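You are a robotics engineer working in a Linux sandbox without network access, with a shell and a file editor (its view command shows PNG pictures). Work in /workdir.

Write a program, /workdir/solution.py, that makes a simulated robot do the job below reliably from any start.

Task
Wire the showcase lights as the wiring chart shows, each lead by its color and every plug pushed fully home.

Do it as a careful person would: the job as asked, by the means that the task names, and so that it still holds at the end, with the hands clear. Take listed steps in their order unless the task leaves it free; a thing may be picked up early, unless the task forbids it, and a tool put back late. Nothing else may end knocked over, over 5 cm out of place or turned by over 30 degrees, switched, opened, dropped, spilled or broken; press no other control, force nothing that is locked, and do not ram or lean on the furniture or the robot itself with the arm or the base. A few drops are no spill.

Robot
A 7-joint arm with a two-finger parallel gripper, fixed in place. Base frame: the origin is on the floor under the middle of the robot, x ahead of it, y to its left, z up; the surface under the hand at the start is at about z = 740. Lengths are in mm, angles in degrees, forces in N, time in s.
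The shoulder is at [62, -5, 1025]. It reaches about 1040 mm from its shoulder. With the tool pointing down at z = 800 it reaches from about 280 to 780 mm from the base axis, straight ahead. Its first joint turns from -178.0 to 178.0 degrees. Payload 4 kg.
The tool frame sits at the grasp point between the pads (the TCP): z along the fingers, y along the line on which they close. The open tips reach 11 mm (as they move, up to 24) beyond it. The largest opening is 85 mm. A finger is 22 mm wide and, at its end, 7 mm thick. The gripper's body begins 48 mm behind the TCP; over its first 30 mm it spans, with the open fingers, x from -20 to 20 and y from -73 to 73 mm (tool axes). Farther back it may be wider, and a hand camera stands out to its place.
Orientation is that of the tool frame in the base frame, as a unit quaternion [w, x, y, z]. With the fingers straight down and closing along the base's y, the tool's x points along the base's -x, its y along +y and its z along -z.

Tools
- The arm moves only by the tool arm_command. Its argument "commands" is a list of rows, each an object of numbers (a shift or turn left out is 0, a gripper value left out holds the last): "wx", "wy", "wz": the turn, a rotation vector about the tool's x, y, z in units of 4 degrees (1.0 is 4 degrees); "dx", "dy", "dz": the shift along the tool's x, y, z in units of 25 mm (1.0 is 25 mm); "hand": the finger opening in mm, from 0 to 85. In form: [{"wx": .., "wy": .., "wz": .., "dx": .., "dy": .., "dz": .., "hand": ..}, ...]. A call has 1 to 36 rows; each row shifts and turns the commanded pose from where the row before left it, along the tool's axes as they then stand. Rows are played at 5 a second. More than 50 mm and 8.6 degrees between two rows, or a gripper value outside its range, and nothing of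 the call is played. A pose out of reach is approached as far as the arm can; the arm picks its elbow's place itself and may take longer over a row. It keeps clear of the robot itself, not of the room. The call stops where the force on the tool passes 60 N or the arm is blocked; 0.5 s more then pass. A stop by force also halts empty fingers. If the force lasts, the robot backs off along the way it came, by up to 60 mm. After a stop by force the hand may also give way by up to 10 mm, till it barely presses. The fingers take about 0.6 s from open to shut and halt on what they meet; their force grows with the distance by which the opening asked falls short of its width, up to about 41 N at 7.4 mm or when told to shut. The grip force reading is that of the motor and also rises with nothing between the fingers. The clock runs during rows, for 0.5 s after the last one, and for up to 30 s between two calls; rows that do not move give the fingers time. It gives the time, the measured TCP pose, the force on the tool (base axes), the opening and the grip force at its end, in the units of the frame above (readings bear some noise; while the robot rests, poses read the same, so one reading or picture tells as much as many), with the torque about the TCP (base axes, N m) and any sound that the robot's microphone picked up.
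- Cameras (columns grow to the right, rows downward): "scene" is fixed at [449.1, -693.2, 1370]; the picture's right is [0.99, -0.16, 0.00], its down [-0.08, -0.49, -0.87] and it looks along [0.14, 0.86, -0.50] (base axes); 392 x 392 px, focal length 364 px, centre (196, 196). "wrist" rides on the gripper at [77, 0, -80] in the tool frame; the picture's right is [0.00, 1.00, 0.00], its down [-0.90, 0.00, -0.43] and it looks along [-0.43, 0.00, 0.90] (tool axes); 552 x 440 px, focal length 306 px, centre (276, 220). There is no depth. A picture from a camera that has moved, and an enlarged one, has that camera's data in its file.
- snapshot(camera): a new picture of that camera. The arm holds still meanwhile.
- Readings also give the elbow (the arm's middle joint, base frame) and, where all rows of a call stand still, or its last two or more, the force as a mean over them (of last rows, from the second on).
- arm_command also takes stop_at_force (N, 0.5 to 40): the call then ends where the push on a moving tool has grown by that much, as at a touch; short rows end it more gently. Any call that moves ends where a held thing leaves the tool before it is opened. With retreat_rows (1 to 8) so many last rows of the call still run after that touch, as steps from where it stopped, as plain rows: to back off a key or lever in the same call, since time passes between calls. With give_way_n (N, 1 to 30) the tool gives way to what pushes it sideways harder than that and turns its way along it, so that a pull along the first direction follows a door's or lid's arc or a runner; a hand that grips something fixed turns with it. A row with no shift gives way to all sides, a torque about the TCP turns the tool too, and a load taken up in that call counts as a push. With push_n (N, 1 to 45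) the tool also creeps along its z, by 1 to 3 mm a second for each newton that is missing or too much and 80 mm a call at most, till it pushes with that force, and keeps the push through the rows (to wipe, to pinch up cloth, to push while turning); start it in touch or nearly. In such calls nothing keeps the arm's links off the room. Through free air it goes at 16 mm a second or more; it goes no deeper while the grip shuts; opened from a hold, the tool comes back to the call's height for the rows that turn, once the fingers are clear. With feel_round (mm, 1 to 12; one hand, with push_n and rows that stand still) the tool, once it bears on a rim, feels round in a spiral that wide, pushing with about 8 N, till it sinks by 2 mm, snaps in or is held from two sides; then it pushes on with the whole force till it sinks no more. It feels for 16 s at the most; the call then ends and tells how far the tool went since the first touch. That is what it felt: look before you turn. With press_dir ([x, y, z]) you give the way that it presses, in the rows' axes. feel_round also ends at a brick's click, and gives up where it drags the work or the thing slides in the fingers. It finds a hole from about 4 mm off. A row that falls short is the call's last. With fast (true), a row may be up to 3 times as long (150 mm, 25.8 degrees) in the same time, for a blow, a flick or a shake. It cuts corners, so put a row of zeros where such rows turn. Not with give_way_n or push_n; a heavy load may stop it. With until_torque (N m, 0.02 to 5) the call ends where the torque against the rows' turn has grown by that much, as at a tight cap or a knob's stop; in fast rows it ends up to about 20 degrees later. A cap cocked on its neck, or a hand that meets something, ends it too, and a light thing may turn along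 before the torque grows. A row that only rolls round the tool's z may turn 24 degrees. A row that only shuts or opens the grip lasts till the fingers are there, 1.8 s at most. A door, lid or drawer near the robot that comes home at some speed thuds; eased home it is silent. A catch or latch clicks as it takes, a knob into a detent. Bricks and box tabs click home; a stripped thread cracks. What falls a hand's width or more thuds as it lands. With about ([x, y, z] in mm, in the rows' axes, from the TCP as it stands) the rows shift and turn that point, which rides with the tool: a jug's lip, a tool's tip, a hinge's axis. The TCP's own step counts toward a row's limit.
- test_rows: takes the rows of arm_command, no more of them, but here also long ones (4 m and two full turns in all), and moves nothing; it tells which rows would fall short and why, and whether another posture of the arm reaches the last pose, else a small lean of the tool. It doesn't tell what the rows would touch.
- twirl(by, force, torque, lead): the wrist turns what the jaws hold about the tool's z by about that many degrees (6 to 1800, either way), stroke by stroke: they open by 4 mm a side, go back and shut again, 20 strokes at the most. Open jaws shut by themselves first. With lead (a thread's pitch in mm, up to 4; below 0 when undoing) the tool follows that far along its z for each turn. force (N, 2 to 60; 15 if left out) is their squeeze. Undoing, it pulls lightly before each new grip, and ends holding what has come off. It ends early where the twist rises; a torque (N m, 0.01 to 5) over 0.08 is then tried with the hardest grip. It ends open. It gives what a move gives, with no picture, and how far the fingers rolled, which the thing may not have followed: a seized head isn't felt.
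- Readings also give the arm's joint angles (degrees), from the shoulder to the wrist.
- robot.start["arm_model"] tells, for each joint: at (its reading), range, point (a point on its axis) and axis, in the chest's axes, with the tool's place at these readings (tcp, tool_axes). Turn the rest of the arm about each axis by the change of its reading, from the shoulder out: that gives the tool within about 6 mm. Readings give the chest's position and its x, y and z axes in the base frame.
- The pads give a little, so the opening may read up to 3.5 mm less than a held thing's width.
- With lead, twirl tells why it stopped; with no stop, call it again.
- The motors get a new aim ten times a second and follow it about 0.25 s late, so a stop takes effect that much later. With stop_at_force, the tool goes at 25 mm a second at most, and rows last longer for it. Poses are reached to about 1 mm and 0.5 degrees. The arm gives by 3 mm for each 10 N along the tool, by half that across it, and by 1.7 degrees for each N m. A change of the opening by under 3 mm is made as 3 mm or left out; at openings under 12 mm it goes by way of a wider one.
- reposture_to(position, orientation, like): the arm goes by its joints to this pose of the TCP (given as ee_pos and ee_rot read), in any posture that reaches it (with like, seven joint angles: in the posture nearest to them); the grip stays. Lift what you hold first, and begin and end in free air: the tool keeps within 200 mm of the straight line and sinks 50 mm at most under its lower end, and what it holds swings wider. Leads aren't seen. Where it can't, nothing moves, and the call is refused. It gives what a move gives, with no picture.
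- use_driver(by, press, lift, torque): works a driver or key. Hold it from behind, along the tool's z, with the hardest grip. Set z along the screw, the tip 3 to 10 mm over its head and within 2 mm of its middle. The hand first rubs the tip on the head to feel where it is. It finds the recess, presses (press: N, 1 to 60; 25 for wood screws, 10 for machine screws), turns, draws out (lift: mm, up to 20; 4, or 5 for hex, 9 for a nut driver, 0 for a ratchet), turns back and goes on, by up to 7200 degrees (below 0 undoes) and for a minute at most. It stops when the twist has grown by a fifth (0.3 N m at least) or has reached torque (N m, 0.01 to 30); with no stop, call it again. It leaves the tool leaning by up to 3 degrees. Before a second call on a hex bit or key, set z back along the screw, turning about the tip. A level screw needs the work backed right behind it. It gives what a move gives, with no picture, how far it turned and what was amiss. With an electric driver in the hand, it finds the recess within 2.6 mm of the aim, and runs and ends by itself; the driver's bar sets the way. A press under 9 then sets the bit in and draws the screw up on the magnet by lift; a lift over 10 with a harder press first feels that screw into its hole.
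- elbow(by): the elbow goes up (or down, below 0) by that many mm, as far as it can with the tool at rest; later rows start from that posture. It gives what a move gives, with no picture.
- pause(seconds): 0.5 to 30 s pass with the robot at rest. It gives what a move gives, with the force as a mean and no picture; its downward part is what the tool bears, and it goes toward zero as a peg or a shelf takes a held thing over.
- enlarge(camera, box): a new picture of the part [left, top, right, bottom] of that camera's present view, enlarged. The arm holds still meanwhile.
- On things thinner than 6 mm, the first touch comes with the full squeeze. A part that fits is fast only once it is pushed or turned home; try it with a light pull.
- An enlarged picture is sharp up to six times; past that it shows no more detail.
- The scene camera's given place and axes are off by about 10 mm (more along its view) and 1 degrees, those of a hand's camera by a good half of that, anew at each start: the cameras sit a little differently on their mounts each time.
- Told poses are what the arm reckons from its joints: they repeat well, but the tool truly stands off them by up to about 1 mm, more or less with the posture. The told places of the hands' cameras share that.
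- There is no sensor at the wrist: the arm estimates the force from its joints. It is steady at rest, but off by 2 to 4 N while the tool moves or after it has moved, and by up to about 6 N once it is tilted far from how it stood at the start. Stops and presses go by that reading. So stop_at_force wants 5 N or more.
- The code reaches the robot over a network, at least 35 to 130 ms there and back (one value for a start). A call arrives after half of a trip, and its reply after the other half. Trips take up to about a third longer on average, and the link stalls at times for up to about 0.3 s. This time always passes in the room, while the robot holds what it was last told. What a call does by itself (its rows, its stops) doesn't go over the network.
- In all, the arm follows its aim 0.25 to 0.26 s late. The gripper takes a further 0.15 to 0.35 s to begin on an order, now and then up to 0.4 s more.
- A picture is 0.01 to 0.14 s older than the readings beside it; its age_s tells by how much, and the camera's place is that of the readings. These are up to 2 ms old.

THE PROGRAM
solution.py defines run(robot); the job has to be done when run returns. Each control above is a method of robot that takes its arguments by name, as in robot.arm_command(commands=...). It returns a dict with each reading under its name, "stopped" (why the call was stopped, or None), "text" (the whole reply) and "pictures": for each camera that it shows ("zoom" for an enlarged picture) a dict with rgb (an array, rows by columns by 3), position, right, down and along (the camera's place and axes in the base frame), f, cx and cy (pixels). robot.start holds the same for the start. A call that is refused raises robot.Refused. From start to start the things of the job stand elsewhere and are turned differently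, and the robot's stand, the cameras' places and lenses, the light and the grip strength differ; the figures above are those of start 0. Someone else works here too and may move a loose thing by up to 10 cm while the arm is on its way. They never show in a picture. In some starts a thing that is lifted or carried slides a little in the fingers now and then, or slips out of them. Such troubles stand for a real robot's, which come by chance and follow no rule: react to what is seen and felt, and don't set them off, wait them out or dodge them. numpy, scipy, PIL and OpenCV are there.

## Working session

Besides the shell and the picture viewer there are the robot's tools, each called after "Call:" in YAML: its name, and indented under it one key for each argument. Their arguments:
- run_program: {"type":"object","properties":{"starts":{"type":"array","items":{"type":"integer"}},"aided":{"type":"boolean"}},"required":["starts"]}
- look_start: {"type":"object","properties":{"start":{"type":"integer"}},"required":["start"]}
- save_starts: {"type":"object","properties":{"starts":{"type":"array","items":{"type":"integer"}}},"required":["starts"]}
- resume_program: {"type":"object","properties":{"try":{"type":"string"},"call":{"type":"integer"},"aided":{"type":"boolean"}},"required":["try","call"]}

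Start 0 reads:
clock: 0.0
ee_pos: [482.0, -79.2, 1033.0]
ee_rot: [-0.001, 0.0, 1.0, 0.0]
ft_force: [0.0, 0.0, 0.0]
moment: [0.0, 0.0, 0.0]
width: 85.2
finger_force: 0.1
joint angles: [17.3, 19.6, 39.4, 88.9, -12.7, 76.2, -156.5]
elbow: [201.0, 37.0, 1420.1]
chest position: [0.2, -0.1, 1024.8]
chest axes: [[1.0, 0.0, 0.0], [0.0, 1.0, 0.0], [0.0, 0.0, 1.0]]
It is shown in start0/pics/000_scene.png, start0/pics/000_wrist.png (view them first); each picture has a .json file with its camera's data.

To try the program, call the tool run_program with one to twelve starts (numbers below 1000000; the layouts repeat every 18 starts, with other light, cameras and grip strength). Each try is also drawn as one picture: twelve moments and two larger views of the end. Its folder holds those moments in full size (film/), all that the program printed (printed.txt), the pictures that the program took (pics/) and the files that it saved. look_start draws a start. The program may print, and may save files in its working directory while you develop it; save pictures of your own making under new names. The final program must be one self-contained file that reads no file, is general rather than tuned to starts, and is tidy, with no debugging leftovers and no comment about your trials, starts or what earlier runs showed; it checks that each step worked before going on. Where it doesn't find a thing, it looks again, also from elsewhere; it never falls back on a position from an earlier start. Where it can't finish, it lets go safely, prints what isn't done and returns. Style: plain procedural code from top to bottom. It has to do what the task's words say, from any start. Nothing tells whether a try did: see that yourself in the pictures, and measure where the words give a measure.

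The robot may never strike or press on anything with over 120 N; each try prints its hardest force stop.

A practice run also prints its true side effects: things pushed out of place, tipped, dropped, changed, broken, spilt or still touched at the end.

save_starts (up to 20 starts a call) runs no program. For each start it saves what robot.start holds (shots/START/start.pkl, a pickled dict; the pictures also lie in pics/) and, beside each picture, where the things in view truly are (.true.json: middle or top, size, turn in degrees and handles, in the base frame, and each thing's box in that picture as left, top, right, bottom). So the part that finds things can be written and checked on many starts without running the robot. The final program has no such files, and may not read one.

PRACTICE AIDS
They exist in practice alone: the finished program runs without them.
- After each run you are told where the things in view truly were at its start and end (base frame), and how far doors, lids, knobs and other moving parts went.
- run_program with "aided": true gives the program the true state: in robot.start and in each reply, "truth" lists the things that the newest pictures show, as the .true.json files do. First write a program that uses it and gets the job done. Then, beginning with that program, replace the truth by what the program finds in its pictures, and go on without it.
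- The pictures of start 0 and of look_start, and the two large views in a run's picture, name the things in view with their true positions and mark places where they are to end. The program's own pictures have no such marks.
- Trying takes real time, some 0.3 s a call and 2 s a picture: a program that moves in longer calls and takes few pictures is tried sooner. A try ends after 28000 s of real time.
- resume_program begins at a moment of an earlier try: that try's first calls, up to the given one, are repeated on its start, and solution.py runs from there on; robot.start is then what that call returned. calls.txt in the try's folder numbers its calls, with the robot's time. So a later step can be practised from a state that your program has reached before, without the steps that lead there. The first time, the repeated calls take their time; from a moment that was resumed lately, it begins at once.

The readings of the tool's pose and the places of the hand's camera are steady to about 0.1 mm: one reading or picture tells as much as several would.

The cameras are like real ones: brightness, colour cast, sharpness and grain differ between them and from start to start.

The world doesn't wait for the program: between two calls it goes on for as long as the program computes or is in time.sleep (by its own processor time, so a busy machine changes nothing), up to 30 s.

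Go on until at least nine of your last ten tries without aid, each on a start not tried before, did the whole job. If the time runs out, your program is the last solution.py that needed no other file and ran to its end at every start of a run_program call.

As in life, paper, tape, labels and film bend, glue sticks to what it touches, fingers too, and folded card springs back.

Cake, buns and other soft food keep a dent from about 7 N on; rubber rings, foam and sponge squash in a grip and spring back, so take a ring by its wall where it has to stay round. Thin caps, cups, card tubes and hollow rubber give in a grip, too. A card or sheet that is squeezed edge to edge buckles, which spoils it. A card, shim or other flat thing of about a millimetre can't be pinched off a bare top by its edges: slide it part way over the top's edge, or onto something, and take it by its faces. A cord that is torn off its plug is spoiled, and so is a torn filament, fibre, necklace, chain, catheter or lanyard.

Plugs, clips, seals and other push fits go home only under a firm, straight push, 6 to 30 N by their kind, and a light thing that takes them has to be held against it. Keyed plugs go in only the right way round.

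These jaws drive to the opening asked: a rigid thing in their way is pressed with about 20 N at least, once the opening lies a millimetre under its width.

```bash
cd /workdir; ls -laR . | head -50; cat start0/pics/*.json
```

```text
.:
total 16
drwxr-xr-x  4 agent agent 4096 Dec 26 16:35 .
drwxr-xr-x 22 root  root  4096 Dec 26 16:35 ..
drwxr-xr-x  2 agent agent 4096 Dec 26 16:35 pics
drwxr-xr-x  3 agent agent 4096 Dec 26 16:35 start0

./pics:
total 8
drwxr-xr-x 2 agent agent 4096 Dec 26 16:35 .
drwxr-xr-x 4 agent agent 4096 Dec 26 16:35 ..

./start0:
total 12
drwxr-xr-x 3 agent agent 4096 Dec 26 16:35 .
drwxr-xr-x 4 agent agent 4096 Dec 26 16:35 ..
drwxr-xr-x 2 agent agent 4096 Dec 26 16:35 pics

./start0/pics:
total 632
drwxr-xr-x 2 agent agent   4096 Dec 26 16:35 .
drwxr-xr-x 3 agent agent   4096 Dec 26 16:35 ..
-rw-r--r-- 1 agent agent    195 Jan  1  1970 000_scene.json
-rw-r--r-- 1 agent agent 245183 Jan  1  1970 000_scene.png
-rw-r--r-- 1 agent agent    193 Jan  1  1970 000_wrist.json
-rw-r--r-- 1 agent agent 383651 Jan  1  1970 000_wrist.png
{"position": [449.1, -693.2, 1370.0], "right": [0.987, -0.1609, 0.0], "down": [-0.0803, -0.4925, -0.8666], "along": [0.1394, 0.8553, -0.499], "f": 364.4, "cx": 196.0, "cy": 196.0, "age_s": 0.097}{"position": [404.8, -78.9, 1114.8], "right": [0.0019, 1.0, 0.0011], "down": [0.9037, -0.0022, 0.4281], "along": [0.4281, 0.0002, -0.9037], "f": 305.8, "cx": 276.0, "cy": 220.0, "age_s": 0.021}
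```

View /workdir/start0/pics/000_scene.png

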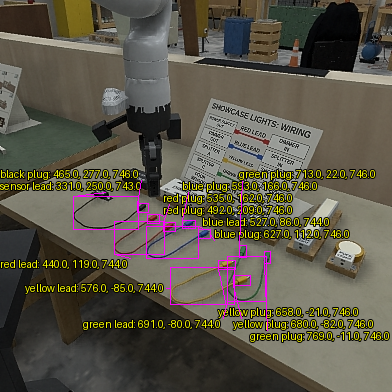

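View /workdir/start0/pics/000_wrist.png

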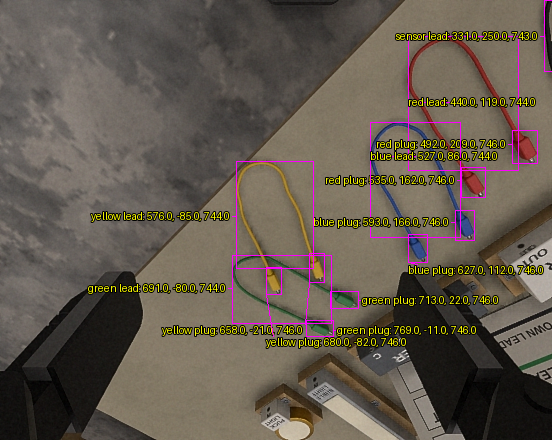

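Call:
save_starts:
  starts: [0,1,2,3,4,5,6,7,8,9,10,11,12,13,14,15,16,17]

```text
shots/0: start.pkl, pics/000_scene.true.json, pics/000_wrist.true.json
shots/1: start.pkl, pics/000_scene.true.json, pics/000_wrist.true.json
shots/2: start.pkl, pics/000_scene.true.json, pics/000_wrist.true.json
shots/3: start.pkl, pics/000_scene.true.json, pics/000_wrist.true.json
shots/4: start.pkl, pics/000_scene.true.json, pics/000_wrist.true.json
shots/5: start.pkl, pics/000_scene.true.json, pics/000_wrist.true.json
shots/6: start.pkl, pics/000_scene.true.json, pics/000_wrist.true.json
shots/7: start.pkl, pics/000_scene.true.json, pics/000_wrist.true.json
shots/8: start.pkl, pics/000_scene.true.json, pics/000_wrist.true.json
shots/9: start.pkl, pics/000_scene.true.json, pics/000_wrist.true.json
shots/10: start.pkl, pics/000_scene.true.json, pics/000_wrist.true.json
shots/11: start.pkl, pics/000_scene.true.json, pics/000_wrist.true.json
shots/12: start.pkl, pics/000_scene.true.json, pics/000_wrist.true.json
shots/13: start.pkl, pics/000_scene.true.json, pics/000_wrist.true.json
shots/14: start.pkl, pics/000_scene.true.json, pics/000_wrist.true.json
shots/15: start.pkl, pics/000_scene.true.json, pics/000_wrist.true.json
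shots/16: start.pkl, pics/000_scene.true.json, pics/000_wrist.true.json
shots/17: start.pkl, pics/000_scene.true.json, pics/000_wrist.true.json
```

Call:
look_start:
  start: 1

```text
clock: 0.0
ee_pos: [237.3, 369.1, 1085.4]
ee_rot: [0.0, -0.001, 1.0, 0.0]
ft_force: [0.0, 0.0, 0.0]
moment: [0.0, 0.0, 0.0]
width: 85.2
finger_force: 0.0
joint angles: [63.3, 13.5, -1.2, 83.7, 0.3, 82.8, 115.7]
elbow: [109.0, 85.1, 1434.0]
chest position: [-0.2, -0.1, 1024.7]
chest axes: [[1.0, 0.0, 0.0], [0.0, 1.0, 0.0], [0.0, 0.0, 1.0]]
pictures: runs/002_start1/pics/000_scene.png, runs/002_start1/pics/000_wrist.png
```

```bash
cd /workdir; ls shots/0 shots/0/pics; cat shots/0/pics/000_scene.true.json; echo; cat shots/0/pics/000_wrist.true.json; python3 -c "
import pickle
d=pickle.load(open('shots/0/start.pkl','rb'))
for k,v in d.items():
    if k!='pictures': print(k,':',v)
print({k:{a:(b if a!='rgb' else b.shape) for a,b in v.items()} for k,v in d['pictures'].items()})
"; nproc; free -g; python3 -V; pip list 2>/dev/null
```

```text
shots/0:
pics
start.pkl

shots/0/pics:
000_scene.json
000_scene.png
000_scene.true.json
000_wrist.json
000_wrist.png
000_wrist.true.json
{"time_s": 0.0, "things": [{"name": "red lead", "centre": [440.0, 119.0, 744.0], "corners": [[410.0, 65.0, 742.0], [519.0, 147.0, 746.0], [476.0, 195.0, 746.0], [382.0, 96.0, 742.0]], "top_z": 747.0, "box": [114, 221, 164, 254]}, {"name": "red plug", "centre": [492.0, 209.0, 746.0], "size": [13.0, 13.0, 48.0], "yaw": -48.0, "tilt": 90, "foot_top_z": [740.0, 753.0], "box": [147, 214, 159, 223]}, {"name": "red plug", "centre": [535.0, 162.0, 746.0], "size": [13.0, 13.0, 48.0], "yaw": -48.0, "tilt": 90, "foot_top_z": [740.0, 753.0], "box": [163, 222, 175, 231]}, {"name": "blue lead", "centre": [527.0, 86.0, 744.0], "corners":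 [[489.0, 37.0, 742.0], [609.0, 101.0, 746.0], [575.0, 155.0, 746.0], [467.0, 67.0, 742.0]], "top_z": 747.0, "box": [146, 226, 198, 258]}, {"name": "blue plug", "centre": [593.0, 166.0, 746.0], "size": [13.0, 13.0, 48.0], "yaw": -57.0, "tilt": 90, "foot_top_z": [740.0, 753.0], "box": [182, 220, 195, 228]}, {"name": "blue plug", "centre": [627.0, 112.0, 746.0], "size": [13.0, 13.0, 48.0], "yaw": -57.0, "tilt": 90, "foot_top_z": [740.0, 753.0], "box": [198, 229, 210, 238]}, {"name": "yellow lead", "centre": [576.0, -85.0, 744.0], "corners": [[526.0, -121.0, 742.0], [660.0, -89.0, 746.0], [638.0, -29.0, 746.0], [513.0, -86.0, 742.0]], "top_z": 747.0, "box": [170, 267, 234, 304]}, {"name": "yellow plug", "centre": [658.0, -21.0, 746.0], "size": [13.0, 13.0, 48.0], "yaw": -70.0, "tilt": 90, "foot_top_z": [740.0, 753.0], "box": [218, 260, 235, 269]}, {"name": "yellow plug", "centre": [680.0, -82.0, 746.0], "size": [13.0, 13.0, 48.0], "yaw": -70.0, "tilt": 90, "foot_top_z": [740.0, 753.0], "box": [233, 275, 250, 285]}, {"name": "green lead", "centre": [691.0, -80.0, 744.0], "corners": [[644.0, -110.0, 742.0], [679.0, -137.0, 742.0], [758.0, -29.0, 746.0], [702.0, 3.0, 746.0]], "top_z": 747.0, "box": [227, 256, 266, 301]}, {"name": "green plug", "centre": [713.0, 22.0, 746.0], "size": [13.0, 13.0, 48.0], "yaw": -30.0, "tilt": 90, "foot_top_z": [740.0, 753.0], "box": [239, 245, 246, 257]}, {"name": "green plug", "centre": [769.0, -11.0, 746.0], "size": [13.0, 13.0, 48.0], "yaw": -30.0, "tilt": 90, "foot_top_z": [740.0, 753.0], "box": [264, 251, 270, 263]}, {"name": "sensor lead", "centre": [331.0, 250.0, 743.0], "corners": [[260.0, 270.0, 742.0], [355.0, 189.0, 742.0], [450.0, 258.0, 746.0], [327.0, 363.0, 746.0]], "top_z": 747.0, "box": [73, 196, 138, 229]}, {"name": "black plug",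 "centre": [465.0, 277.0, 746.0], "size": [13.0, 13.0, 52.0], "yaw": -39.0, "tilt": 90, "foot_top_z": [740.0, 753.0], "box": [137, 203, 148, 212]}]}
{"time_s": 0.0, "things": [{"name": "red lead", "centre": [440.0, 119.0, 744.0], "corners": [[410.0, 65.0, 742.0], [519.0, 147.0, 746.0], [476.0, 195.0, 746.0], [382.0, 96.0, 742.0]], "top_z": 747.0, "box": [408, 36, 518, 170]}, {"name": "red plug", "centre": [492.0, 209.0, 746.0], "size": [13.0, 13.0, 48.0], "yaw": -48.0, "tilt": 90, "foot_top_z": [740.0, 753.0], "box": [512, 130, 537, 163]}, {"name": "red plug", "centre": [535.0, 162.0, 746.0], "size": [13.0, 13.0, 48.0], "yaw": -48.0, "tilt": 90, "foot_top_z": [740.0, 753.0], "box": [461, 167, 485, 197]}, {"name": "blue lead", "centre": [527.0, 86.0, 744.0], "corners": [[489.0, 37.0, 742.0], [609.0, 101.0, 746.0], [575.0, 155.0, 746.0], [467.0, 67.0, 742.0]], "top_z": 747.0, "box": [370, 122, 460, 237]}, {"name": "blue plug", "centre": [593.0, 166.0, 746.0], "size": [13.0, 13.0, 48.0], "yaw": -57.0, "tilt": 90, "foot_top_z": [740.0, 753.0], "box": [455, 210, 474, 240]}, {"name": "blue plug", "centre": [627.0, 112.0, 746.0], "size": [13.0, 13.0, 48.0], "yaw": -57.0, "tilt": 90, "foot_top_z": [740.0, 753.0], "box": [408, 234, 427, 262]}, {"name": "yellow lead", "centre": [576.0, -85.0, 744.0], "corners": [[526.0, -121.0, 742.0], [660.0, -89.0, 746.0], [638.0, -29.0, 746.0], [513.0, -86.0, 742.0]], "top_z": 747.0, "box": [236, 161, 313, 268]}, {"name": "yellow plug", "centre": [658.0, -21.0, 746.0], "size": [13.0, 13.0, 48.0], "yaw": -70.0, "tilt": 90, "foot_top_z": [740.0, 753.0], "box": [309, 253, 324, 282]}, {"name": "yellow plug", "centre": [680.0, -82.0, 746.0], "size": [13.0, 13.0, 48.0], "yaw": -70.0, "tilt": 90, "foot_top_z": [740.0, 753.0], "box": [266, 267, 281, 294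]}, {"name": "green lead", "centre": [691.0, -80.0, 744.0], "corners": [[644.0, -110.0, 742.0], [679.0, -137.0, 742.0], [758.0, -29.0, 746.0], [702.0, 3.0, 746.0]], "top_z": 747.0, "box": [232, 255, 331, 323]}, {"name": "green plug", "centre": [713.0, 22.0, 746.0], "size": [13.0, 13.0, 48.0], "yaw": -30.0, "tilt": 90, "foot_top_z": [740.0, 753.0], "box": [330, 291, 358, 308]}, {"name": "green plug", "centre": [769.0, -11.0, 746.0], "size": [13.0, 13.0, 48.0], "yaw": -30.0, "tilt": 90, "foot_top_z": [740.0, 753.0], "box": [306, 320, 333, 336]}, {"name": "sensor lead", "centre": [331.0, 250.0, 743.0], "corners": [[260.0, 270.0, 742.0], [355.0, 189.0, 742.0], [450.0, 258.0, 746.0], [327.0, 363.0, 746.0]], "top_z": 747.0, "box": [544, 0, 552, 71]}, {"name": "black plug", "centre": [465.0, 277.0, 746.0], "size": [13.0, 13.0, 52.0], "yaw": -39.0, "tilt": 90, "foot_top_z": [740.0, 753.0]}]}stopped : None
text : clock: 0.0
ee_pos: [482.0, -79.2, 1033.0]
ee_rot: [-0.001, 0.0, 1.0, 0.0]
ft_force: [0.0, 0.0, 0.0]
moment: [0.0, 0.0, 0.0]
width: 85.2
finger_force: 0.1
joint angles: [17.3, 19.6, 39.4, 88.9, -12.7, 76.2, -156.5]
elbow: [201.0, 37.0, 1420.1]
chest position: [0.2, -0.1, 1024.8]
chest axes: [[1.0, 0.0, 0.0], [0.0, 1.0, 0.0], [0.0, 0.0, 1.0]]
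clock : 0.0
ee_pos : [482.0, -79.2, 1033.0]
ee_rot : [-0.001, 0.0, 1.0, 0.0]
ft_force : [0.0, 0.0, 0.0]
moment : [0.0, 0.0, 0.0]
width : 85.2
finger_force : 0.1
joint angles : [17.3, 19.6, 39.4, 88.9, -12.7, 76.2, -156.5]
elbow : [201.0, 37.0, 1420.1]
chest position : [0.2, -0.1, 1024.8]
chest axes : [[1.0, 0.0, 0.0], [0.0, 1.0, 0.0], [0.0, 0.0, 1.0]]
arm_model : {'at': [17.26, 19.65, 39.41, 88.88, -12.66, 76.15, -156.45], 'range': [[-175.0, 175.0], [-126.0, 126.0], [-175.0, 175.0], [2.0, 145.0], [-175.0, 175.0], [-117.0, 117.0], [-175.0, 175.0]], 'point': [[60.0, 0.0, -128.4], [61.6, -5.1, 0.0], [131.0, 9.8, 198.1], [200.8, 36.6, 394.9], [388.3, -38.5, 343.2], [482.6, -79.5, 317.7], [482.3, -79.3, 150.2]], 'axis': [[0.0, 0.0, 1.0], [-0.2967, 0.955, 0.0], [-0.3211, -0.0998, -0.9418], [0.3418, 0.9152, -0.2135], [-0.8893, 0.3884, 0.2414], [0.4, 0.9165, -0.0007], [0.0022, -0.0002, 1.0]], 'slides': [False, False, False, False, False, False, False], 'tcp': [482.0, -79.3, 8.2], 'tool_axes': [[-1.0, 0.0006, 0.0022], [0.0006, 1.0, 0.0002], [-0.0022, 0.0002, -1.0]]}
{'scene': {'position': array([ 449.1, -693.2, 1370. ]), 'right': array([ 0.987 , -0.1609,  0.    ]), 'down': array([-0.0803, -0.4925, -0.8666]), 'along': array([ 0.1394,  0.8553, -0.499 ]), 'f': 364.4, 'cx': 196.0, 'cy': 196.0, 'age_s': 0.097, 'rgb': (392, 392, 3)}, 'wrist': {'position': array([ 404.8,  -78.9, 1114.8]), 'right': array([0.0019, 1.    , 0.0011]), 'down': array([ 0.9037, -0.0022,  0.4281]), 'along': array([ 4.281e-01,  2.000e-04, -9.037e-01]), 'f': 305.8, 'cx': 276.0, 'cy': 220.0, 'age_s': 0.021, 'rgb': (440, 552, 3)}}
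2
               total        used        free      shared  buff/cache   available
Mem:               3           0           3           0           0           3
Swap:              0           0           0
Python 3.13.15
```

```bash
cd /workdir; mkdir -p view; python3 -c "
from PIL import Image
for g in range(3):
    im=Image.new('RGB',(392*3*3//2,392*2*3//2))
    for i in range(6):
        a=Image.open(f'shots/{g*6+i}/pics/000_scene.png').resize((588,588),Image.LANCZOS)
        im.paste(a,((i%3)*588,(i//3)*588))
    im.save(f'view/scenes{g}.png')
    im=Image.new('RGB',(552*3,440*2))
    for i in range(6):
        a=Image.open(f'shots/{g*6+i}/pics/000_wrist.png')
        im.paste(a,((i%3)*552,(i//3)*440))
    im.save(f'view/wrists{g}.png')
"
```

```text
(no output)
```

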